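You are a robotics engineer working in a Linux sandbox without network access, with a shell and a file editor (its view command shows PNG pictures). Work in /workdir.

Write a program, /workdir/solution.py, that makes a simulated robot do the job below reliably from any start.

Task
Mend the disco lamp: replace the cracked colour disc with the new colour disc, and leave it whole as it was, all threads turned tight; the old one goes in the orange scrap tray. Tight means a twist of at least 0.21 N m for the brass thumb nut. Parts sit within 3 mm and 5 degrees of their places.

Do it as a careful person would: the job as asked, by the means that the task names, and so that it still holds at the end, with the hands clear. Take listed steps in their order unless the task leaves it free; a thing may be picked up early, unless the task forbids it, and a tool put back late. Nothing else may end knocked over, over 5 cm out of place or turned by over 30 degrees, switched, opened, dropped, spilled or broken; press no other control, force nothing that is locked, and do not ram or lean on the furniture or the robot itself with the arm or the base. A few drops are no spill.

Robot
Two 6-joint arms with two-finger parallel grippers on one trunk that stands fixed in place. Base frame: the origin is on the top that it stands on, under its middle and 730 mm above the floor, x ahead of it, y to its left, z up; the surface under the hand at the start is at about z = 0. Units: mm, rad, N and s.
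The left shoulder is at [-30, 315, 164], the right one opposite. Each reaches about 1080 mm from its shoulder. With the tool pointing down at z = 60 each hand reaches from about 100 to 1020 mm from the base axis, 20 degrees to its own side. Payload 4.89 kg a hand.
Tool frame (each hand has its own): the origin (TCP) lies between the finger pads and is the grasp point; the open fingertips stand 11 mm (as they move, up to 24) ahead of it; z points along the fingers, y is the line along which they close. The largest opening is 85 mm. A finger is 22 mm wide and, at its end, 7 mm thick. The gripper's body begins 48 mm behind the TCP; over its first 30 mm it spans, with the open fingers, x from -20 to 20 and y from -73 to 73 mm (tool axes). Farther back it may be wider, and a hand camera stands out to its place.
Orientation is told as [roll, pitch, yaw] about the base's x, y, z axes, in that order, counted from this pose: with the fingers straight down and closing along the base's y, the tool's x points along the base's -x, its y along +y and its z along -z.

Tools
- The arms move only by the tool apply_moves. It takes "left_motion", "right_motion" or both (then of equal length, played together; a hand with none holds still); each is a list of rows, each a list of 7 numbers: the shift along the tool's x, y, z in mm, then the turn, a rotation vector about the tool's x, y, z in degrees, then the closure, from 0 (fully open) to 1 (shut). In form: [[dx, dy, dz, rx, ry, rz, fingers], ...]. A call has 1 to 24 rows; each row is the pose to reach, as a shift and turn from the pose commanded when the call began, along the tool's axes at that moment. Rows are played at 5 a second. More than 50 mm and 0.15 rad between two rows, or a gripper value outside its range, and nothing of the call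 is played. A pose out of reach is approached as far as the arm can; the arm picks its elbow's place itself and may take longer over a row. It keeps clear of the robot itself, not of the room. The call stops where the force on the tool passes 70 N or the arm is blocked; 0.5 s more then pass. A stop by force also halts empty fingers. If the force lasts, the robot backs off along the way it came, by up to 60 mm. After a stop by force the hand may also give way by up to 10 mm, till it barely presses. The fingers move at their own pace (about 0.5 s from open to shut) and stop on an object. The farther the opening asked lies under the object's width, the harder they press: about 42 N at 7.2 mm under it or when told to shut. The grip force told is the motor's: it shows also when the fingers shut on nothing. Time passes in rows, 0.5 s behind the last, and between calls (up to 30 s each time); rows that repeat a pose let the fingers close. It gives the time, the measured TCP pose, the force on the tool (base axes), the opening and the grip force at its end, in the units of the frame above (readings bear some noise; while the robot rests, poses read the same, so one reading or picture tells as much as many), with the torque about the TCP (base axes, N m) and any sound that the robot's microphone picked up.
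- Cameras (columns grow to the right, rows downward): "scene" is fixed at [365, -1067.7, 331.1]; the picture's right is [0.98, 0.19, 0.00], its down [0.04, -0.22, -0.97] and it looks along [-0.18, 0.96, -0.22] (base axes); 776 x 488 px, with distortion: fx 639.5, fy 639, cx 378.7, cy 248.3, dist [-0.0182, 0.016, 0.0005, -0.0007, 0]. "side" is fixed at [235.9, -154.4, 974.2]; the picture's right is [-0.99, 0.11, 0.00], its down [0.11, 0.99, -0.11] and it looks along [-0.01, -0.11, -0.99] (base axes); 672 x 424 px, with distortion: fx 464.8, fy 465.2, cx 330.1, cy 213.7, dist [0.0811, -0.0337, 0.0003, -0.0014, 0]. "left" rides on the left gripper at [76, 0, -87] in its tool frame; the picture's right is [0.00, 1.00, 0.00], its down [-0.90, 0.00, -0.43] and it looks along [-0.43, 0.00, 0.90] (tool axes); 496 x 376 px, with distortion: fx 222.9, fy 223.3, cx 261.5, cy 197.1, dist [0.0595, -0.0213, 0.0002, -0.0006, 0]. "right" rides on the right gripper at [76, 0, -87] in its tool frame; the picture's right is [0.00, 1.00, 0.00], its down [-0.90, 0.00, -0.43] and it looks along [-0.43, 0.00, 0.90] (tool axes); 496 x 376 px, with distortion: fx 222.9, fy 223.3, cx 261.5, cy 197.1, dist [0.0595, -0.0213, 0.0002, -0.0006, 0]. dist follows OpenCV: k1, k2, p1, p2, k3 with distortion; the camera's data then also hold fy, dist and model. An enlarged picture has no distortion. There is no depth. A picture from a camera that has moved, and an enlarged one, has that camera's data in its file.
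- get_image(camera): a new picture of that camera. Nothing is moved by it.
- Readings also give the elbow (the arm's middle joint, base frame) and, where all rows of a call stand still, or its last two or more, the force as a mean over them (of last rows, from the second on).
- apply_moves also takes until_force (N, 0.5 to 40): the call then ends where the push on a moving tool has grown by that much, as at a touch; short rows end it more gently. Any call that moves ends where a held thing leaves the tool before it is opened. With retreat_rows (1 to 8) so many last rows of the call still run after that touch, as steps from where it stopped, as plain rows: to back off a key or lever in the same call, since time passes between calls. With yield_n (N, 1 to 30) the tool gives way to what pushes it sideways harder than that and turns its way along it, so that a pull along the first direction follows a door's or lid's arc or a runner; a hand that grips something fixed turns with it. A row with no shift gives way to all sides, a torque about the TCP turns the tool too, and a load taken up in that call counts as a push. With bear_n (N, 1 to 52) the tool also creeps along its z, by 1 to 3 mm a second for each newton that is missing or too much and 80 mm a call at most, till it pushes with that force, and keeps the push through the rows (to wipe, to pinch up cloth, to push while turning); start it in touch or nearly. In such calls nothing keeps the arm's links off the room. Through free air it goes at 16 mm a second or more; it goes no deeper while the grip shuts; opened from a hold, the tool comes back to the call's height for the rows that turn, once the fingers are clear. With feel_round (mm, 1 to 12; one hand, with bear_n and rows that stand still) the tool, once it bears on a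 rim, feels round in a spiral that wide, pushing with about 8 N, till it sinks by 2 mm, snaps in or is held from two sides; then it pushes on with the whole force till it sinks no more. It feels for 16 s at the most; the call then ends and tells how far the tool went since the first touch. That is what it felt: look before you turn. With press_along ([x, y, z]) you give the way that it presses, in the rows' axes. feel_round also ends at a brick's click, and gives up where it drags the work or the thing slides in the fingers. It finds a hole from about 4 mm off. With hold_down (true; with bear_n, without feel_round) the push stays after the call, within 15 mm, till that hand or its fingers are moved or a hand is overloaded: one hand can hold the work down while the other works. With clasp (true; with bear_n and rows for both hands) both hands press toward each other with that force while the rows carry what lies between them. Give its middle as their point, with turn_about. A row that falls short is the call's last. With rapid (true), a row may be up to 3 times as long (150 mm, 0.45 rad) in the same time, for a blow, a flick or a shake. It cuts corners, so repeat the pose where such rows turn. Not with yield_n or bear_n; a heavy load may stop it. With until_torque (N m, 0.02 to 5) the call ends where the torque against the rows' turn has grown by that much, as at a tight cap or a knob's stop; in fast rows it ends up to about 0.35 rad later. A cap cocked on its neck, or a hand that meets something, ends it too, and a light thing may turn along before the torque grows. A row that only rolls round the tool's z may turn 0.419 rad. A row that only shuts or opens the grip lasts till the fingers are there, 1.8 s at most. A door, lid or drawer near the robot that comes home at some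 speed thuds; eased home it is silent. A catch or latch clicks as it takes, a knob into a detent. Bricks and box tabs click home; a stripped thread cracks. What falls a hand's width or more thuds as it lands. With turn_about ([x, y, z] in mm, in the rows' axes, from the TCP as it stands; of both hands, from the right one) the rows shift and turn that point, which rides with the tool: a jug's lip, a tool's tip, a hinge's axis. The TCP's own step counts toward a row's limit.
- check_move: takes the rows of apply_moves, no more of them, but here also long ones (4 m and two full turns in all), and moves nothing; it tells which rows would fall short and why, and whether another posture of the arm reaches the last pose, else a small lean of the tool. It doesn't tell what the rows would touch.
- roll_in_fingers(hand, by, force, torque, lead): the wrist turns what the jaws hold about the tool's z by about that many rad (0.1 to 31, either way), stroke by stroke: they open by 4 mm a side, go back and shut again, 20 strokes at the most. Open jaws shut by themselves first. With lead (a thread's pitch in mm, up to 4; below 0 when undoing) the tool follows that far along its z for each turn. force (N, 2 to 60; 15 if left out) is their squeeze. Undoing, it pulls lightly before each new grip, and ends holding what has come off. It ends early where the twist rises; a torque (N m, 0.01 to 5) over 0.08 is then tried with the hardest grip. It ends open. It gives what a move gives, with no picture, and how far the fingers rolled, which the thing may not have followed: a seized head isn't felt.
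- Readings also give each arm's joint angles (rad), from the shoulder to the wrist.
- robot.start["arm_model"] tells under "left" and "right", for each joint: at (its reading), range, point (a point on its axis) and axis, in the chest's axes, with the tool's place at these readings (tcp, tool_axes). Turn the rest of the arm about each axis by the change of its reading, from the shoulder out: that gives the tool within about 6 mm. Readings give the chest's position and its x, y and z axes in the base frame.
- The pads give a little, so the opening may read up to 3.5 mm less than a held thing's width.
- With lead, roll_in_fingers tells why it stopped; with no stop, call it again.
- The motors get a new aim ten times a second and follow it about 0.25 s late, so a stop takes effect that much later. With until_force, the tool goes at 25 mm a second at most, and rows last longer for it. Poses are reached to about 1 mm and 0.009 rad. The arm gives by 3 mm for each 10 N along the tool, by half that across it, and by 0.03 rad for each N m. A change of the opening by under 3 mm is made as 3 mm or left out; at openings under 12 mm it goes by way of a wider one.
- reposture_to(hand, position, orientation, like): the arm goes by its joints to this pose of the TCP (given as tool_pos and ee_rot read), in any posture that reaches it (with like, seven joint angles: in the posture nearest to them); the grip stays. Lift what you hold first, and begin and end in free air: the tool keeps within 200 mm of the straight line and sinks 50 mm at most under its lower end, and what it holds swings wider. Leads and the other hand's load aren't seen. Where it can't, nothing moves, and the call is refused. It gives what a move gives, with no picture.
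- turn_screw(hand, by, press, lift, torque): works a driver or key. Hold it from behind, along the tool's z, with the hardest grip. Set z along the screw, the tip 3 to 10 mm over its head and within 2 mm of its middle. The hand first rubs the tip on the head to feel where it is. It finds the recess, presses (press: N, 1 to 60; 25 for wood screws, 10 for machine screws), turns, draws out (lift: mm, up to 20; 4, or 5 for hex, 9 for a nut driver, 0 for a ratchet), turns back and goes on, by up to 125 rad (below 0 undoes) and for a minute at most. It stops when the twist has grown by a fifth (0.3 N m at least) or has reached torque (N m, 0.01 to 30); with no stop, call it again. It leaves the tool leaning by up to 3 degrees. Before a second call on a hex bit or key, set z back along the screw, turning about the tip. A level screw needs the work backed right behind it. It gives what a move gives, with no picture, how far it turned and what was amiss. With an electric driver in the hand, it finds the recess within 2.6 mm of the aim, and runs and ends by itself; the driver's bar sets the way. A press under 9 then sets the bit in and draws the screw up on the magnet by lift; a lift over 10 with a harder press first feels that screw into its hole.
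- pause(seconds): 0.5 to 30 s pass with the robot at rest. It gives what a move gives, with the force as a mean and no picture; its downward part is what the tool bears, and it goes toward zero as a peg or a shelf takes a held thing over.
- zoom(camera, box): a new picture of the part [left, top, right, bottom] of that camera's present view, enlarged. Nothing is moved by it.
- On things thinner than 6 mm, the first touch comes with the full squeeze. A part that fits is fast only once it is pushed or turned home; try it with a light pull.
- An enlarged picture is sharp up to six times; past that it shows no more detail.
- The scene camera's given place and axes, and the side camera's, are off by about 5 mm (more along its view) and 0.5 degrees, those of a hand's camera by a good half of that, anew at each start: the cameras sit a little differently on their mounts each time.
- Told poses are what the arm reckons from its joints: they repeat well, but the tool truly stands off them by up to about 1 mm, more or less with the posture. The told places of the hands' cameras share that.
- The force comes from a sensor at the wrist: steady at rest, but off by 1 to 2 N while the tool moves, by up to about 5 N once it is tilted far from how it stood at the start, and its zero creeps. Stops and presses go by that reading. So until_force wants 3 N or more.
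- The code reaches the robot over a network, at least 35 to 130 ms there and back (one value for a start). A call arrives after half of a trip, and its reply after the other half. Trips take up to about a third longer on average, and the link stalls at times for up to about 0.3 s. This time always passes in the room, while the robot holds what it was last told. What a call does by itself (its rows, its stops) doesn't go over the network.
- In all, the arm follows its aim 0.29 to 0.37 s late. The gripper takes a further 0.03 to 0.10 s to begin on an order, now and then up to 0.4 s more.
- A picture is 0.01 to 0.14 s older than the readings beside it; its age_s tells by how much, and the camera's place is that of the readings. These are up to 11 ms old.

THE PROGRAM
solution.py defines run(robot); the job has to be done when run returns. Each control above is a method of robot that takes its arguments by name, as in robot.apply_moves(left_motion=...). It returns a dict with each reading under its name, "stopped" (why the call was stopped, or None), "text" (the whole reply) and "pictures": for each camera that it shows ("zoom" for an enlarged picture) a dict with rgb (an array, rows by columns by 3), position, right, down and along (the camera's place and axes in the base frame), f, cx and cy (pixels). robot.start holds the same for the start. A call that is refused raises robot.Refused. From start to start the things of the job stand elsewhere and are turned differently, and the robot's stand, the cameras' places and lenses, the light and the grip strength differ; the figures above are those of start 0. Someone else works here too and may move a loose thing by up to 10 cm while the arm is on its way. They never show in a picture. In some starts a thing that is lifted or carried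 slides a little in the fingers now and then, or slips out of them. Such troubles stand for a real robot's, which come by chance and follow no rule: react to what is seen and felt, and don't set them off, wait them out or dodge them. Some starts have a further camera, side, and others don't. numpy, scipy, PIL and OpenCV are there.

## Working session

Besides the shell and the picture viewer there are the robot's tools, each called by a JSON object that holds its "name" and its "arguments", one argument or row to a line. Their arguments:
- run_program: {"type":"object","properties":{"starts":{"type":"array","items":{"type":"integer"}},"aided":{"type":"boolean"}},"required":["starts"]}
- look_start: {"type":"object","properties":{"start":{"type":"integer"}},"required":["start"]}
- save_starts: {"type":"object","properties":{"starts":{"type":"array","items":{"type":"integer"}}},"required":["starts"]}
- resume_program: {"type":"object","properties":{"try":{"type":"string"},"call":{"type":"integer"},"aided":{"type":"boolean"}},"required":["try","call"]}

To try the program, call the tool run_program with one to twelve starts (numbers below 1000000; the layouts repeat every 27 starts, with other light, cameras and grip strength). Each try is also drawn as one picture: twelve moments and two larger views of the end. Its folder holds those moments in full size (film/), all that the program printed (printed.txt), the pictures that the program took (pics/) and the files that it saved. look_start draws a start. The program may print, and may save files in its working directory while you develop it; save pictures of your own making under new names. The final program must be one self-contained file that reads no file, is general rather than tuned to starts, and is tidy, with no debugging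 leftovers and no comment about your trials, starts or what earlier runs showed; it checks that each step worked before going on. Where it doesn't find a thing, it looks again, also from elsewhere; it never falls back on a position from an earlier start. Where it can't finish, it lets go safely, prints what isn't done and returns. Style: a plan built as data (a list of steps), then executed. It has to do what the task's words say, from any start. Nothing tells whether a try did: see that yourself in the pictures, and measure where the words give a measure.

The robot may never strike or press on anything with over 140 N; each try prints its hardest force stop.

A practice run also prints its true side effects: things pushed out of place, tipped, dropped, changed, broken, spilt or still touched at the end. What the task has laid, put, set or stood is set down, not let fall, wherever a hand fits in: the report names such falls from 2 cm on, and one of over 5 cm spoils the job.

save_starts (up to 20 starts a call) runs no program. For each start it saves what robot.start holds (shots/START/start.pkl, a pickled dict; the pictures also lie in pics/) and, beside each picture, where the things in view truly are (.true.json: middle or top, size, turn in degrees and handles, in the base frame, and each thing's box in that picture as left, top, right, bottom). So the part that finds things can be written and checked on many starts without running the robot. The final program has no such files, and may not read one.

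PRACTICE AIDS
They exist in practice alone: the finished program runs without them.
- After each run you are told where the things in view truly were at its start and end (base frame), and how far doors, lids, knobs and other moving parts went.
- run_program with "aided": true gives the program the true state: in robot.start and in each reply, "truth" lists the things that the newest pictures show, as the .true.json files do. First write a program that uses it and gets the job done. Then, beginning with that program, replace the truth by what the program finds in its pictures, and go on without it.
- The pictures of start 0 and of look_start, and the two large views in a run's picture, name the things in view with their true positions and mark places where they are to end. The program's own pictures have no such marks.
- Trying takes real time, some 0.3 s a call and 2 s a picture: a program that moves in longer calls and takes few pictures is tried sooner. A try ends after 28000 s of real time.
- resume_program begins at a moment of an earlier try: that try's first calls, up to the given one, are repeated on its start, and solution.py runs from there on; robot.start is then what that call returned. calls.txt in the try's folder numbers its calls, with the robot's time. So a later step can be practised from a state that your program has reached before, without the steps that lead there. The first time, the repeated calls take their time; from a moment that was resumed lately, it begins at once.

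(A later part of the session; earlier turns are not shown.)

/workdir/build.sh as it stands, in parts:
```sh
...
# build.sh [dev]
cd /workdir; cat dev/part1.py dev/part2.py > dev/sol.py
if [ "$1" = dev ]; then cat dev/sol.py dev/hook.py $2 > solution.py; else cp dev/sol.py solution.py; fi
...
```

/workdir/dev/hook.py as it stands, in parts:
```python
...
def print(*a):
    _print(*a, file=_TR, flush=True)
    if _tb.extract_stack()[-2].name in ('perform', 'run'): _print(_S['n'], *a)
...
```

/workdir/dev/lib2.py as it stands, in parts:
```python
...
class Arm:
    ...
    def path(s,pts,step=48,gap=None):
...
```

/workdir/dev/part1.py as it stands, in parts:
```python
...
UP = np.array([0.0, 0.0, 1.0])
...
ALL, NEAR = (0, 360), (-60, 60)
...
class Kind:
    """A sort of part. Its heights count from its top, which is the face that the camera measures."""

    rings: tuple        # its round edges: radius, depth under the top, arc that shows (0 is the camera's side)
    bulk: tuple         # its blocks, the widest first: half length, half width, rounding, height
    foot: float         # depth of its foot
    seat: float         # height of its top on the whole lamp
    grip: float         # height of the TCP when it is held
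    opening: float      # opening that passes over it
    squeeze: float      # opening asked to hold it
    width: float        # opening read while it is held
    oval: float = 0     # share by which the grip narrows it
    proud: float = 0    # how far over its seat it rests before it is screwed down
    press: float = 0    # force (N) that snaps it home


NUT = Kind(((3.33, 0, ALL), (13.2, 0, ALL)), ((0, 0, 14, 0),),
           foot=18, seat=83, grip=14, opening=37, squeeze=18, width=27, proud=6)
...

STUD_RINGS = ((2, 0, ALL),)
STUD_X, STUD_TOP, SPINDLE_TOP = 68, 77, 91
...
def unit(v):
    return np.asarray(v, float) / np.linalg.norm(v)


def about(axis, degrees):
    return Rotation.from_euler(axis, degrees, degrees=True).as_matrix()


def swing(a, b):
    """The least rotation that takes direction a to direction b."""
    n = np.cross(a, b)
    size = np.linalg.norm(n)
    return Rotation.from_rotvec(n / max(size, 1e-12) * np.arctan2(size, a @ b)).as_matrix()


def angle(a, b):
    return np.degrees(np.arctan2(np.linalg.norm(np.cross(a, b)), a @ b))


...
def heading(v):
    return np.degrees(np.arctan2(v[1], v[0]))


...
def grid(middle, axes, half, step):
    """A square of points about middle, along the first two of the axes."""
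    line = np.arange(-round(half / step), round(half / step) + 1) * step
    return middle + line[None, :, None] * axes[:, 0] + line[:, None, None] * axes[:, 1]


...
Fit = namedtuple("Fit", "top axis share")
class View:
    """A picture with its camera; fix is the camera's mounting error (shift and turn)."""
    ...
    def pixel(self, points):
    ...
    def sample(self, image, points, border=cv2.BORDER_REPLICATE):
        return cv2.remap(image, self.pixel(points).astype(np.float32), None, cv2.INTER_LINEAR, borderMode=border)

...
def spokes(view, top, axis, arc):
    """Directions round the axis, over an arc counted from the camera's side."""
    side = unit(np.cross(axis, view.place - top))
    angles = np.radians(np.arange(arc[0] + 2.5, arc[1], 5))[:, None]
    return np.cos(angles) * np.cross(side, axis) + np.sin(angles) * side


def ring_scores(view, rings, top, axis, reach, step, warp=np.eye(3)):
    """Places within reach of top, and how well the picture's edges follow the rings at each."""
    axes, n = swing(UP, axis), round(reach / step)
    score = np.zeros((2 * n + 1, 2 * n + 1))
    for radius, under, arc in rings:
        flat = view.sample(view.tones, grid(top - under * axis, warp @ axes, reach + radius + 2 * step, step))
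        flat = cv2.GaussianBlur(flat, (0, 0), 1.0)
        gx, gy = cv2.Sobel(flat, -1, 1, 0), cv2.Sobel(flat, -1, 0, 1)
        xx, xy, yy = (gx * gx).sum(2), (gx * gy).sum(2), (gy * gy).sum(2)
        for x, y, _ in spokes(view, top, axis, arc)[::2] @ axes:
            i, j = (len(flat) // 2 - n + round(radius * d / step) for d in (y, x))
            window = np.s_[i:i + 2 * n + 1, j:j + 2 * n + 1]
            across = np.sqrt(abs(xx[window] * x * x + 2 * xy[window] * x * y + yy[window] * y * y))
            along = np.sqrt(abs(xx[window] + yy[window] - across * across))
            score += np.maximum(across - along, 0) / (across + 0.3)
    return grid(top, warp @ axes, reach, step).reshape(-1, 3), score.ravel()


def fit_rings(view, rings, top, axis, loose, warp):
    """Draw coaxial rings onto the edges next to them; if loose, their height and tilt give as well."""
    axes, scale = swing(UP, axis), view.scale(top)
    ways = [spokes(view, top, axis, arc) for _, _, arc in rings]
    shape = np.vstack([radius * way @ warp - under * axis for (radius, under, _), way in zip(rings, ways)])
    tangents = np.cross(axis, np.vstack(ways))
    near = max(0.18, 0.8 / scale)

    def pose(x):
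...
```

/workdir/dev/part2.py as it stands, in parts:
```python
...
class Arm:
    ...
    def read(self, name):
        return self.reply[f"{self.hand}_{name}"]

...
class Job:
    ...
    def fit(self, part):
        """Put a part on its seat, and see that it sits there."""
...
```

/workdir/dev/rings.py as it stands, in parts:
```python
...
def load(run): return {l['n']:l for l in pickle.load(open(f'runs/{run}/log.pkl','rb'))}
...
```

```bash
cd /workdir; for s in 54 55; do awk '/^== fit right nut/,/^== tighten right/' runs/017_start$s/trace.txt | cut -c1-190 | head -34; echo; done; cat lm.py
```

```text
== fit right nut call 324 fix [-4.03 -0.87  2.43  0.03  0.1   0.1 ] lamp (array([ 261.91, -263.24]), -44.47)
326 634s find/approach/travel [ 488.8 -308.6  101.6] [ 0.  0. 45.] F [ 0.7 -0.1  1.2] T 0.04 w 37.2
     327 rings3.33x1 [ 489.36 -309.77   27.  ] d [ 0.76 -0.22  0.  ] ax [0. 0.] q0.93 [true brass thumb nut [489.0, -309.0] z[9.0, 27.0] tilt 0]
329 635s fit/take/reach_for [ 489.4 -309.4  101. ] [ 0.  0. 45.] F [0.8 0.4 1.1] T 0.03 w 37.2
330 638s fit/take/reach_for [ 489.5 -309.1   40.7] [-0. -0. 45.] F [ 0.3 -0.3  0.5] T 0.01 w 37.2
331 640s fit/take/close_on [ 489.5 -309.1   40.7] [-0. -0. 45.] F [0.4 0.1 0.9] T 0.03 w 27.6
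332 643s fit/take/lift [ 489.4 -309.   101.2] [-0. -0. 45.] F [ 0.8  0.1 -0.5] T 0.0 w 27.6
333 645s fit/measure_lamp/travel [ 324.3 -199.5  156.5] [-0. -0. 45.] F [ 0.5 -0.4  1. ] T 0.01 w 18.0 heard: thud stopped in row 9 (right hand): the held thing left the tool; the comma
fit right nut: stopped in row 9 (right hand): the held thing left the tool; the commanded pose is now the measured one
334 646s let_go [ 324.4 -199.4  156.6] [-0. -0. 45.] F [ 0.8 -0.2  1.1] T 0.01 w 28.0
335 648s let_go [ 324.6 -199.3  216.6] [-0. -0. 45.] F [ 0.9  0.1 -0.1] T -0.01 w 28.4
336 649s let_go [ 324.6 -199.4  216.5] [-0. -0. 17.] F [ 0.2  0.1 -0.3] T 0.01 w 28.4
337 652s survey/travel [ 331.4 -192.   329.9] [-0. -0. 45.] F [0.4 0.2 0.7] T 0.0 w 28.0
     338 block lamp [ 263.91 -263.24   54.  ] -44.5 c0.60
     338 block orange [ 408.91 -416.24   22.  ] 50.0 c0.61
340 656s find/approach/travel [ 329.6 -194.6  103.5] [ 0. 28. 45.] F [-1.6  0.3  1.5] T 0.1 w 37.2
     341 rings3.33x1 [ 334.97 -210.15   27.  ] d [10.79 -9.96  0.  ] ax [0. 0.] q0.09 [true brass thumb nut [360.0, -229.0] z[9.0, 27.0] tilt 0]
     341 rings3.33x95 [ 335.28 -208.96   33.12] d [11.1  -8.76  6.12] ax [-9.4  6.2] q0.07 
342 661s find/survey/travel [ 332.1 -192.   329.9] [ 0.  0. 45.] F [ 0.7 -0.2 -0.1] T 0.01 w 37.2
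     343 block lamp [ 263.91 -263.24   54.  ] -44.5 c0.74
     343 block orange [ 408.91 -416.24   22.  ] 50.0 c0.62
346 666s find/approach/travel [ 361.2 -228.   101.7] [ 0. -0. 76.] F [ 1.1 -0.2  1. ] T 0.01 w 37.2
     347 rings3.33x1 [ 360.41 -228.99   27.  ] d [-0.83 -0.56  0.  ] ax [0. 0.] q0.99 [true brass thumb nut [360.0, -229.0] z[9.0, 27.0] tilt 0]
349 667s fit/take/reach_for [ 360.3 -228.5  100.6] [-0. -0. 76.] F [0.8 0.3 0.7] T 0.03 w 37.2
350 670s fit/take/reach_for [ 360.2 -228.4   40.7] [-0. -0. 76.] F [0.  0.2 0.8] T 0.01 w 37.2
351 672s fit/take/close_on [ 360.2 -228.4   40.9] [ 0.  0. 76.] F [0.  0.3 0.8] T 0.0 w 26.0
352 675s fit/take/lift [ 360.6 -228.2  100.6] [ 0.  0. 76.] F [ 0.4  0.3 -0.6] T -0.01 w 26.0
353 678s fit/measure_lamp/travel [ 325.6 -198.   156.5] [ 0.  0. 45.] F [ 0.3 -0.2 -0.1] T 0.01 w 26.0
     354 rings2x1 [ 310.66 -310.88   77.  ] d [ 0.23 -0.    0.  ] ax [0. 0.] q1.00 [true new colour disc [262.0, -263.0] z[62.0, 80.0] tilt 0]
     355 rings3.33x1 [ 213.54 -216.02   83.  ] d [ 0.3  -0.15  0.  ] ax [0. 0.] q0.99 [true brass thumb nut [213.0, -215.0] z[65.0, 83.0] tilt 0]
356 680s fit/bring/travel [ 310.7 -309.8  163.3] [ 1.  0. 45.] F [ 0.3 -0.5  0.4] T 0.02 w 26.0
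     357 rings3.33x1 [ 310.09 -310.5   149.4 ] d [-0.45 -0.12  0.  ] ax [ 0.2 -0.2] q0.87 [true brass thumb nut [310.0, -310.0] z[131.0, 149.0] tilt 1]
358 682s fit/bring [ 311.1 -310.8  163.2] [ 1.  0. 45.] F [ 0.5 -0.2 -0.1] T 0.02 w 26.0
359 686s fit/lower [ 311.4 -310.4  107.6] [ 1.  0. 45.] F [-0.8  0.1 -0.4] T 0.0 w 26.0 stopped in row 21 (right hand): the force on the tool changed by as mu

== fit right nut call 331 fix [ 0.81 -0.02  7.   -0.16  0.08  0.03] lamp (array([ 263.35, -260.53]), -44.61)
333 628s find/approach/travel [ 488.5 -309.1  101.9] [ 0.  0. 45.] F [ 0.1 -0.1  0.1] T 0.02 w 36.9
     334 rings3.33x1 [ 490.07 -308.14   27.  ] d [1.35 0.65 0.  ] ax [0. 0.] q0.96 [true brass thumb nut [489.0, -309.0] z[9.0, 27.0] tilt 0]
336 630s fit/take/reach_for [ 490.2 -307.9  101.1] [ 0.  0. 45.] F [-0.2  0.1  0. ] T 0.01 w 36.9
337 633s fit/take/reach_for [ 490.4 -308.    41.1] [ 0.  0. 45.] F [0.5 0.  0.5] T 0.03 w 36.9
338 634s fit/take/close_on [ 490.4 -308.    41.1] [ 0.  0. 45.] F [0.1 0.  0.4] T 0.03 w 27.6
339 636s fit/take/lift [ 490.4 -307.6   90.6] [ 0.  0. 45.] F [ 0.1 -0.3 -0.4] T -0.01 w 17.7 stopped in row 11 (right hand): the held thing left the tool; the comm
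fit right nut: stopped in row 11 (right hand): the held thing left the tool; the commanded pose is now the measured one
340 638s let_go [ 490.4 -307.6   90.7] [ 0.  0. 45.] F [ 0.2 -0.2 -0.7] T 0.0 w 27.6
341 639s let_go [ 490.2 -307.6  150.3] [ 0.  0. 45.] F [ 0.2 -0.1  0. ] T -0.01 w 27.6
342 640s let_go [ 490.3 -307.6  150.1] [ 0.  0. -3.] F [ 0.4 -0.1 -0.2] T -0.02 w 27.6
343 644s survey/travel [ 333.5 -189.6  329.8] [ 0. -0. 45.] F [ 0.3 -0.1 -0.1] T 0.01 w 27.6
     344 block lamp [ 265.35 -260.53   54.  ] -44.6 c0.70
     344 block orange [ 410.35 -413.53   22.  ] 50.0 c0.64
346 648s find/approach/travel [ 490.5 -308.5  101.8] [-0.  0. 45.] F [ 0.2 -0.1  0.3] T 0.0 w 36.9
     347 rings3.33x1 [ 488.97 -309.34   27.  ] d [-1.09 -1.61  0.  ] ax [0. 0.] q0.34 [true brass thumb nut [489.0, -306.0] z[1.0, 40.0] tilt 45]
     347 rings3.33x95 [ 486.46 -311.38   36.07] d [-3.61 -3.64  9.07] ax [  9.1 -17.1] q0.44 
349 653s find/approach/travel [ 498.3 -333.5  105.8] [19. -6. 44.] F [-0.3  0.2  1.1] T -0.01 w 36.9
     350 rings3.33x1 [ 492.02 -313.81   34.36] d [ 5.56 -2.43 -1.71] ax [  9.1 -17.1] q0.31 [true brass thumb nut [489.0, -306.0] z[1.0, 40.0] tilt 45]
     350 rings3.33x95 [ 490.26 -318.31   40.88] d [ 3.81 -6.93  4.8 ] ax [  5.9 -14.1] q0.48 
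352 656s find/approach/travel [ 497.2 -336.6  112.2] [14. -6. 45.] F [-0.1  0.3  0.3] T 0.01 w 36.9
     353 rings3.33x1 [ 489.88 -317.64   41.09] d [-0.38  0.67  0.21] ax [  5.9 -14.1] q0.40 [true brass thumb nut [489.0, -306.0] z[1.0, 40.0] tilt 45]
     353 rings3.33x95 [ 488.6  -320.32   45.52] d [-1.66 -2.01  4.64] ax [ 5.9 -9.1] q0.44 
354 661s find/survey/travel [ 334.5 -189.5  329.9] [ 0.  0. 45.] F [ 0.4 -0.1  0.4] T 0.02 w 36.9
     355 block lamp [ 265.35 -260.53   54.  ] -44.6 c0.71
     355 block orange [ 410.35 -413.53   22.  ] 50.0 c0.64
358 666s find/approach/travel [ 489.5 -305.2  101. ] [ 0.  0. 45.] F [ 0.5 -0.4  0.3] T 0.01 w 36.9
     359 rings3.33x1 [ 489.45 -308.1    27.  ] d [-0.04 -3.66  0.  ] ax [0. 0.] q0.39 [true brass thumb nut [489.0, -306.0] z[1.0, 40.0] tilt 45]
     359 rings3.33x95 [ 486.31 -311.     36.65] d [-3.18 -6.56  9.65] ax [  7.8 -18.9] q0.47 
361 670s find/approach/travel [ 469.2 -410.1  101.6] [-0.  0. 45.] F [0.4 0.  0. ] T 0.02 w 36.9
     362 rings3.33x1 [ 468.96 -410.82   27.  ] d [-0.23 -0.5   0.  ] ax [0. 0.] q0.35 [true cracked colour disc [410.0, -414.0] z[13.0, 31.0] tilt 0]
     362 rings3.33x95 [ 473.   -409.41   20.67] d [ 3.81  0.91 -6.33] ax [ 9.8 10.2] q0.46 
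364 673s find/approach/travel [ 412.2 -344.6  101.1] [-0.  0. 45.] F [ 0.5 -0.3  0. ] T 0.03 w 36.9
     365 rings3.33x1 [ 405.55 -349.     27.  ] d [-6.28 -3.97  0.  ] ax [0. 0.] q0.32 [true orange scrap tray [408.0, -413.0] z[9.0, 31.0] tilt 0]

# montage of log pictures: lm.py run cols width n1 n2 ... (call numbers) or tag regex
import sys,pickle,cv2,numpy as np,re
run,cols,w=sys.argv[1],int(sys.argv[2]),int(sys.argv[3]); sel=sys.argv[4:]
L=pickle.load(open(f'runs/{run}/log.pkl','rb'))
S=[l for l in L if any((str(l['n'])==s) if s.isdigit() else re.search(s,l['tag']) for s in sel)] if sel else L
ims=[]
for l in S:
    i=l['pic']['rgb'][...,::-1].copy(); h=int(i.shape[0]*w/i.shape[1]); i=cv2.resize(i,(w,h),interpolation=cv2.INTER_AREA if w<i.shape[1] else cv2.INTER_CUBIC)
    cv2.putText(i,f"{l['n']} {l['tag']}",(3,14),0,0.5,(0,255,255),1); ims.append(i)
H=max(i.shape[0] for i in ims); rows=(len(ims)+cols-1)//cols
M=np.zeros((rows*H,cols*w,3),np.uint8)
for k,i in enumerate(ims): M[k//cols*H:k//cols*H+i.shape[0],k%cols*w:k%cols*w+w]=i
cv2.imwrite('pics/m1.png',M); print(M.shape,len(ims))
```

```bash
cd /workdir && python3 lm.py 017_start55 3 496 344 347 350 353 356 359 && awk '/^== fit right nut/,/^== tighten right/' runs/017_start55/trace.txt | grep -v "block\|travel" | cut -c1-170 | tail -n +30 | head -50; python3 - <<'E'
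import pickle
L=pickle.load(open('/workdir/runs/017_start55/log.pkl','rb'))
l=[l for l in L if l['n']==347][0]
for t in l['truth']:
    if 'nut' in t['name']: print(t)
E
```

```text
(752, 1488, 3) 6
     383 rings3.33x95 [ 487.95 -310.3    33.41] d [-6.32 -0.87  6.41] ax [  5.7 -22.1] q0.44 
fit right nut: the right nut is not found
384 711s let_go [ 494.2 -309.   101.4] [ 0.  0. 45.] F [ 0.2 -0.5  0.3] T 0.01 w 46.7
385 712s let_go [ 494.3 -308.8  160.6] [ 0.  0. 45.] F [ 0.1 -0.3  0. ] T 0.02 w 46.7
386 714s let_go [ 494.2 -308.7  160.4] [ 0.  0. -3.] F [ 0.5  0.1 -0.1] T 0.0 w 46.7
     391 rings3.33x1 [ 484.12 -314.57   45.52] d [-4.48  5.75  0.  ] ax [0. 0.] q0.33 [true brass thumb nut [489.0, -306.0] z[1.0, 40.0] tilt 45]
     391 rings3.33x95 [ 486.57 -312.16   38.02] d [-2.03  8.17 -7.5 ] ax [  9.2 -18.1] q0.43 
     394 rings3.33x1 [ 491.56 -315.5    36.03] d [ 4.99 -3.35 -1.99] ax [  9.2 -18.1] q0.32 [true brass thumb nut [489.0, -306.0] z[1.0, 40.0] tilt 45]
     394 rings3.33x95 [ 490.81 -317.47   38.75] d [ 4.25 -5.31  0.72] ax [  7.1 -17.7] q0.44 
     397 rings3.33x1 [ 490.6  -317.62   38.72] d [-0.22 -0.16 -0.02] ax [  7.1 -17.7] q0.34 [true brass thumb nut [489.0, -306.0] z[1.0, 40.0] tilt 45]
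     397 rings3.33x95 [ 488.02 -324.51   48.47] d [-2.79 -7.04  9.73] ax [ 8.2 -8.2] q0.49 
     403 rings3.33x1 [ 489.46 -308.24   27.  ] d [-0.33 -4.02  0.  ] ax [0. 0.] q0.39 [true brass thumb nut [489.0, -306.0] z[1.0, 40.0] tilt 45]
     403 rings3.33x95 [ 486.7  -310.6    35.96] d [-3.09 -6.39  8.96] ax [  7.5 -18.8] q0.40 
     406 rings3.33x1 [ 470.41 -410.9    27.  ] d [ 0.92 -0.8   0.  ] ax [0. 0.] q0.38 [true cracked colour disc [410.0, -414.0] z[13.0, 31.0] tilt 0]
     406 rings3.33x95 [ 470.78 -410.53   25.07] d [ 1.29 -0.43 -1.93] ax [ 8.9 11.2] q0.42 
     409 rings3.33x1 [ 405.65 -349.1    27.  ] d [-5.61 -4.3   0.  ] ax [0. 0.] q0.34 [true orange scrap tray [408.0, -413.0] z[9.0, 31.0] tilt 0]
     409 rings3.33x95 [ 405.26 -349.27   27.77] d [-6.   -4.47  0.77] ax [-20.1  10.8] q0.45 
     415 rings3.33x1 [ 488.35 -308.3    27.  ] d [11.02 -6.39  0.  ] ax [0. 0.] q0.33 [true brass thumb nut [489.0, -306.0] z[1.0, 40.0] tilt 45]
     415 rings3.33x95 [ 486.07 -310.13   35.66] d [ 8.74 -8.23  8.66] ax [ -5.7 -20. ] q0.38 
     418 rings3.33x1 [ 405.49 -349.69   27.  ] d [-7.84 -2.6   0.  ] ax [0. 0.] q0.41 [true orange scrap tray [408.0, -413.0] z[9.0, 31.0] tilt 0]
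     418 rings3.33x95 [ 406.98 -347.78   22.79] d [-6.35 -0.7  -4.21] ax [-18.1   2. ] q0.46 
     424 rings3.33x1 [ 188.11 -195.49   27.  ] d [ 0.67 -4.64  0.  ] ax [0. 0.] q0.30 [true brass thumb nut [215.0, -212.0] z[65.0, 83.0] tilt 0]
     424 rings3.33x95 [ 186.44 -193.02   18.5 ] d [-1.01 -2.17 -8.5 ] ax [ 4.5 12. ] q0.43 
     427 rings3.33x1 [ 489.24 -309.11   27.  ] d [-5.03  0.33  0.  ] ax [0. 0.] q0.38 [true brass thumb nut [489.0, -306.0] z[1.0, 40.0] tilt 45]
     427 rings3.33x95 [ 486.64 -311.23   37.69] d [-7.63 -1.8  10.69] ax [  8.9 -26.9] q0.43 
fit right nut: the right nut is not found
428 784s let_go [ 494.2 -309.9  101.3] [-0.  0. 45.] F [ 0.2 -0.3  0.1] T 0.01 w 46.7
429 785s let_go [ 494.8 -309.9  160.8] [-0. -0. 45.] F [ 0.3 -0.2  0. ] T 0.0 w 46.7
430 786s let_go [ 494.8 -309.9  161. ] [-0. -0. -3.] F [ 0.3 -0.5 -0.1] T 0.01 w 46.7
     435 rings3.33x1 [ 486.35 -316.79   48.47] d [-1.67  7.72  0.  ] ax [0. 0.] q0.32 [true brass thumb nut [489.0, -306.0] z[1.0, 40.0] tilt 45]
     435 rings3.33x95 [ 484.72 -314.01   42.33] d [-3.3  10.5  -6.14] ax [-37.7 -11.2] q0.43 
436 check right hand would fall short: row 1, 2 (row 1: the arm would meet the robot's body; short by 10.0 mm and 0.157 rad; another posture of the arm reaches 
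437 check right hand would fall short: row 1, 2 (row 1: the arm would meet the robot's body; short by 10.0 mm and 0.227 rad; another posture of the arm reaches 
438 check right hand would fall short: row 1, 2 (row 1: the arm would meet the robot's body; short by 11.0 mm and 0.314 rad; another posture of the arm reaches 
     441 rings3.33x1 [ 477.6  -309.54   37.08] d [-7.12  4.47 -5.25] ax [-37.7 -11.2] q0.27 [true brass thumb nut [489.0, -306.0] z[1.0, 40.0] tilt 45]
     441 rings3.33x95 [ 491.68 -306.77   27.73] d [  6.96   7.24 -14.61] ax [-1.7  9.5] q0.42 
     444 rings3.33x1 [ 489.11 -307.45   27.77] d [-2.57 -0.68  0.04] ax [-1.7  9.5] q0.30 [true brass thumb nut [489.0, -306.0] z[1.0, 40.0] tilt 45]
     444 rings3.33x95 [ 487.81 -307.99   33.23] d [-3.87 -1.22  5.51] ax [-21.2  -8.5] q0.47 
     450 rings3.33x1 [ 489.24 -308.29   27.  ] d [-1.22 -4.71  0.  ] ax [0. 0.] q0.33 [true brass thumb nut [489.0, -306.0] z[1.0, 40.0] tilt 45]
     450 rings3.33x95 [ 486.64 -310.65   35.33] d [-3.82 -7.07  8.33] ax [  8.4 -15.4] q0.46 
     453 rings3.33x1 [ 469.61 -416.71   27.  ] d [ 0.32 -6.37  0.  ] ax [0. 0.] q0.31 [true cracked colour disc [410.0, -414.0] z[13.0, 31.0] tilt 0]
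     453 rings3.33x95 [ 472.79 -409.57   19.53] d [ 3.5   0.77 -7.47] ax [8.2 2.7] q0.38 
     456 rings3.33x1 [ 405.19 -348.94   27.  ] d [-5.86 -3.9   0.  ] ax [0. 0.] q0.33 [true orange scrap tray [408.0, -413.0] z[9.0, 31.0] tilt 0]
     456 rings3.33x95 [ 402.96 -351.68   35.85] d [-8.09 -6.64  8.85] ax [-10.2   9.7] q0.49 
     462 rings3.33x1 [ 486.26 -310.     27.  ] d [10.82 -8.1   0.  ] ax [0. 0.] q0.39 [true brass thumb nut [489.0, -306.0] z[1.0, 40.0] tilt 45]
     462 rings3.33x95 [ 484.56 -311.86   41.29] d [ 9.11 -9.96 14.29] ax [-12.4   0.6] q0.46 
     465 rings3.33x1 [ 406.09 -349.05   27.  ] d [-7.24 -1.97  0.  ] ax [0. 0.] q0.30 [true orange scrap tray [408.0, -413.0] z[9.0, 31.0] tilt 0]
     465 rings3.33x95 [ 406.96 -347.56   21.04] d [-6.37 -0.47 -5.96] ax [-11.9  18.3] q0.41 
     471 rings3.33x1 [ 188.15 -194.85   27.  ] d [ 0.71 -4.01  0.  ] ax [0. 0.] q0.29 [true brass thumb nut [215.0, -212.0] z[65.0, 83.0] tilt 0]
     471 rings3.33x95 [ 190.62 -197.12   37.84] d [ 3.18 -6.27 10.84] ax [-7.1  8.5] q0.42 
{'name': 'brass thumb nut', 'centre': [215.0, -212.0, 74.0], 'size': [28.0, 28.0, 18.0], 'yaw': 167.0, 'tilt': 0, 'foot_top_z': [65.0, 83.0]}
{'name': 'brass thumb nut', 'centre': [489.0, -306.0, 20.0], 'size': [28.0, 28.0, 18.0], 'yaw': -67.0, 'tilt': 45, 'foot_top_z': [1.0, 40.0]}
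```

View /workdir/pics/m1.png

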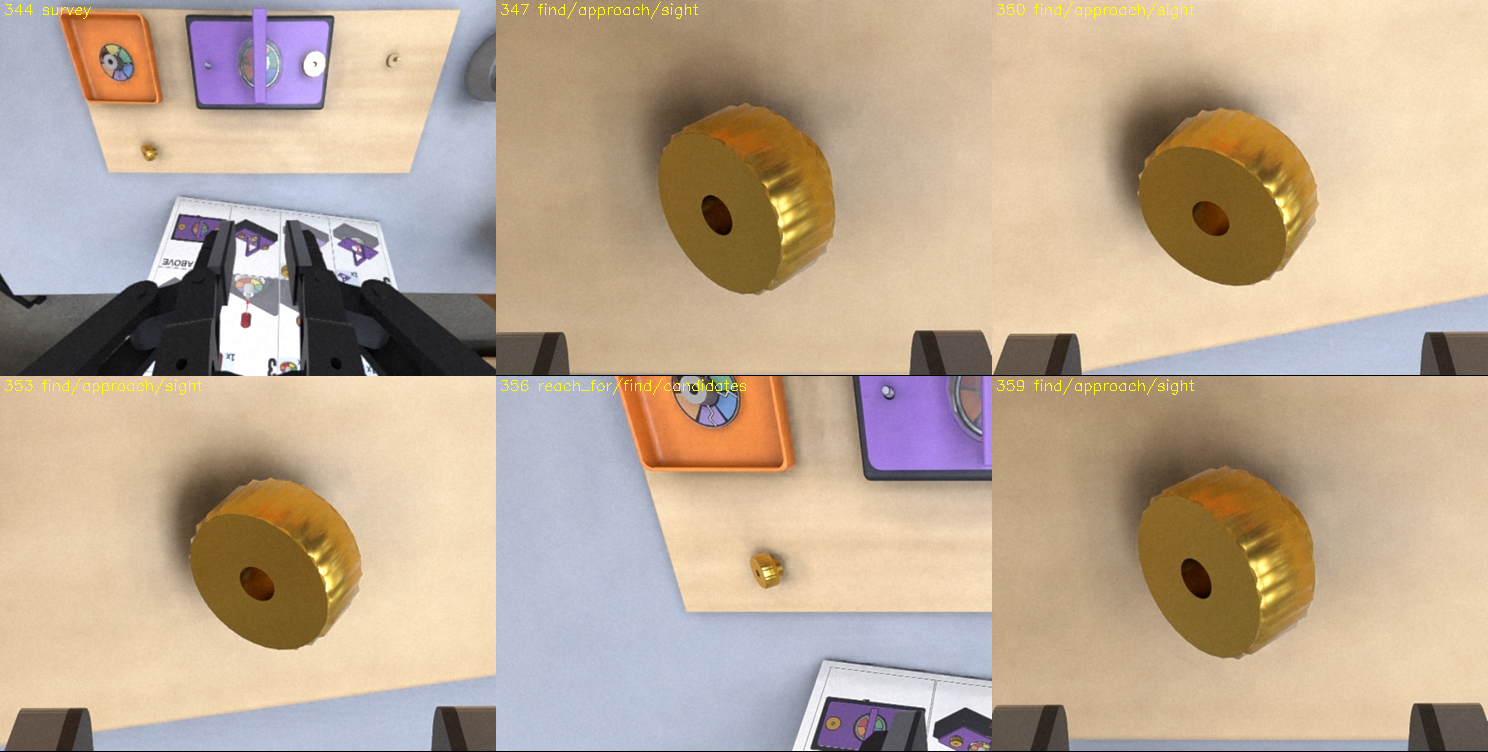

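```bash
cd /workdir && cp dev/part1.py dev/part1_v1.py && cp dev/part2.py dev/part2_v1.py && python3 - <<'E'
s=open('dev/part1.py').read()
s=s.replace('''    bulk: tuple         # its blocks''','''    pieces: tuple       # its cylinders and bores, the widest first: radius, depths of the upper and the lower end
    bulk: tuple         # its blocks''')
a=s.index('NUT = Kind('); b=s.index('STUD_RINGS =')
s=s[:a]+'''NUT = Kind(rings=((3.33, 0, ALL), (13.2, 0, ALL)),
           pieces=((13.5, 0, 12), (8, 12, 18), (3.33, 0, 18)), bulk=((0, 0, 14, 0),),
           foot=18, seat=83, grip=14, opening=37, squeeze=18, width=27, proud=6)
GUARD = Kind(rings=((4, 0, ALL),),
             pieces=(), bulk=((86, 46, 0, 0), (7, 46, 0, 74)),
             foot=4, seat=65, grip=82, opening=32, squeeze=0, width=14)
DOME = Kind(rings=((36, 0, ALL), (26.6, 0, ALL)),
            pieces=((36, 0, 7.2), (28, -30, 7.2)), bulk=((0, 0, 36, 0), (0, 0, 30, 55)),
            foot=7.2, seat=61.2, grip=25, opening=82, squeeze=50, width=56.5, oval=0.032)
CAP = Kind(rings=((6, 0, ALL), (7.5, 1.55, ALL), (7.5, 16, NEAR)),
           pieces=((7.5, 1.55, 16), (6, 0, 8), (3.2, 8, 16)), bulk=((0, 0, 8, 0),),
           foot=16, seat=96.8, grip=11, opening=30, squeeze=0, width=15, press=20)
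DISC = Kind(rings=((3.4, 0, ALL), (9, 0, ALL), (23.5, 14.85, ALL), (22.25, 14.8, ALL)),
            pieces=((23.5, 14.85, 18), (9, 0, 14.85), (3.4, 0, 18)), bulk=((0, 0, 24, 0),),
            foot=18, seat=80.3, grip=12, opening=30, squeeze=0, width=17.4)

'''+s[b:]
a=s.index('def ring_scores('); b=s.index('def fit_rings(')
s=s[:a]+'''def slopes(view, points):
    """The picture laid on a grid of points, as the products xx, xy and yy of its slopes."""
    flat = cv2.GaussianBlur(view.sample(view.tones, points), (0, 0), 1.0)
    gx, gy = cv2.Sobel(flat, -1, 1, 0), cv2.Sobel(flat, -1, 0, 1)
    return np.array([gx * gx, gx * gy, gy * gy]).sum(3)


def edge_score(xx, xy, yy, x, y):
    """How clearly, from 0 to 1, an edge runs across the direction (x, y)."""
    across = np.sqrt(abs(xx * x * x + 2 * xy * x * y + yy * y * y))
    along = np.sqrt(abs(xx + yy - across * across))
    return np.maximum(across - along, 0) / (across + 0.3)


def ring_scores(view, rings, top, axis, reach, step, warp=np.eye(3)):
    """Places within reach of top, and how well the picture's edges follow the rings at each."""
    axes, n = swing(UP, axis), round(reach / step)
    score = np.zeros((2 * n + 1, 2 * n + 1))
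    for radius, under, arc in rings:
        flat = slopes(view, grid(top - under * axis, warp @ axes, reach + radius + 2 * step, step))
        for x, y, _ in spokes(view, top, axis, arc)[::2] @ axes:
            i, j = (flat.shape[1] // 2 - n + round(radius * d / step) for d in (y, x))
            score += edge_score(*flat[:, i:i + 2 * n + 1, j:j + 2 * n + 1], x, y)
    return grid(top, warp @ axes, reach, step).reshape(-1, 3), score.ravel()


'''+s[b:]
s+='''

def contour(pieces, eye):
    """The short strokes (start, end) of a round part's rims and flanks that show from a point in its own frame."""
    lines = []
    for radius, upper, lower in pieces:
        turns = np.linspace(0, 2 * np.pi, int(12 + 2 * radius))
        rim = radius * np.c_[np.cos(turns), np.sin(turns), 0 * turns]
        flank, depths = radius * unit(np.cross(eye, UP)), np.linspace(upper, lower, int((lower - upper) / 2) + 2)
        lines += [rim - upper * UP, rim - lower * UP] + [side * flank - depths[:, None] * UP for side in (1, -1)]
    strokes = np.concatenate([np.stack([line[:-1], line[1:]], 1) for line in lines])
    rays = strokes.mean(1)[:, None] + np.geomspace(0.5, 4 * pieces[0][0], 24)[:, None] * unit(eye)
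    out, depth = np.hypot(rays[..., 0], rays[..., 1]), -rays[..., 2]
    hidden = [(out < radius - 0.3) & (depth > upper + 0.1) & (depth < lower - 0.1) for radius, upper, lower in pieces]
    return strokes[~np.any(hidden, axis=(0, 2))]


def find_fallen(views, pieces, ground, reach):
    """How a round part lies, at whatever tilt, within reach of a point on the ground."""
    size, step = pieces[0][0], 0.35 + pieces[0][0] / 60
    middle, sunk = ground + 0.8 * size * UP, np.mean(pieces[0][1:])
    n, half = round(reach / step), round((reach + 2.2 * size) / step)
    ways = np.arange(12) * np.pi / 12
    windows = []
    for view in views:
        flat = slopes(view, grid(middle, np.eye(3), half * step, step))
        maps = [cv2.blur(cv2.dilate(edge_score(*flat, np.cos(way), np.sin(way)), None), (3, 3)) for way in ways]
        windows.append(np.lib.stride_tricks.sliding_window_view(np.array(maps), (2 * n + 1, 2 * n + 1), (1, 2)))

    def trial(tilt, turn):
        axes = about("yz", [tilt, turn])
        axis = axes[:, 2]
        drop = max(radius * np.hypot(*axis[:2]) + depth * axis[2] for radius, *ends in pieces for depth in ends)
        top = ground + sunk * axis * [1, 1, 0] + drop * UP
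        met = total = 0
        for view, window in zip(views, windows):
            rays = top + contour(pieces, (view.place - top) @ axes) @ axes.T - view.place
            flat = (view.place - middle + rays * (middle - view.place)[2] / rays[..., 2:])[..., :2] / step
            (dx, dy), (j, i) = (flat[:, 1] - flat[:, 0]).T, np.rint(flat.mean(1)).astype(int).T + half - n
            way = np.rint(np.arctan2(dx, -dy) / ways[1]).astype(int) % 12
            met = met + np.tensordot(np.hypot(dx, dy), window[way, i, j], 1)
            total += np.hypot(dx, dy).sum()
        i, j = np.unravel_index(met.argmax(), met.shape)
        return met.max() - 0.3 * total, tilt, turn, Fit(top + step * np.r_[j - n, i - n, 0], axis, met.max() / total)

    rough = [trial(tilt, turn) for tilt in range(0, 181, 15)
             for turn in np.linspace(0, 360, round(24 * np.sin(np.radians(tilt))) or 1, endpoint=False)]
    rough.sort(key=lambda hit: -hit[0])
    fine = [trial(tilt + a, turn + b) for _, tilt, turn, _ in rough[:6] for a in (-5, 0, 5) for b in (-6, 0, 6)]
    return max(fine, key=lambda hit: hit[0])[3]
'''
open('dev/part1.py','w').write(s)
E
cat > dev/t12.py <<'E'
import sys,pickle,time; sys.path.insert(0,'dev')
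from part1 import *
np.set_printoptions(precision=2,suppress=True)
def over(view,pieces,fit,w=496):
    im=view.picture['rgb'][...,::-1].copy(); s=w/im.shape[1]; im=cv2.resize(im,None,fx=s,fy=s,interpolation=cv2.INTER_CUBIC)
    axes=about('yz',[angle(fit.axis,UP),heading(fit.axis)])
    P=(view.pixel(fit.top+contour(pieces,(view.place-fit.top)@axes)@axes.T)+.5)*s-.5
    for a,b in P: cv2.line(im,tuple(np.rint(a*16).astype(int)),tuple(np.rint(b*16).astype(int)),(255,255,0),1,cv2.LINE_AA,4)
    return im
if __name__=='__main__':
    L={l['n']:l for l in pickle.load(open('runs/017_start55/log.pkl','rb'))}
    ims=[]
    for ns,g in (((347,),(489,-306)),((356,),(485,-300)),((347,350,356),(489,-306)),((334,),(489,-306)),((362,),(469,-410)),((365,),(408,-346))):
        vs=[View(L[n]['pic'],L[n]['fix']) for n in ns]; t=time.time()
        f=find_fallen(vs,NUT.pieces,np.r_[g,9.],14); print(ns,f.top,round(angle(f.axis,UP)),round(heading(f.axis)),'%.2f'%f.share,'%.1fs'%(time.time()-t))
        ims.append(over(vs[0],NUT.pieces,f))
    cv2.imwrite('pics/m1.png',np.vstack([np.hstack(ims[:3]),np.hstack(ims[3:])]))
E
python3 dev/t12.py
```

```text
(347,) [ 493.06 -302.42   15.75] 150 54 0.59 0.5s
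(356,) [ 493.44 -304.44   12.49] 165 6 0.53 0.4s
(347, 350, 356) [ 494.72 -309.09   27.38] 45 -36 0.67 1.6s
(334,) [ 490.15 -308.3    27.  ] 0 0 0.76 0.4s
(362,) [ 455.57 -419.     22.45] 95 135 0.58 0.5s
(365,) [ 403.03 -364.03   22.45] 95 -45 0.54 0.5s
```

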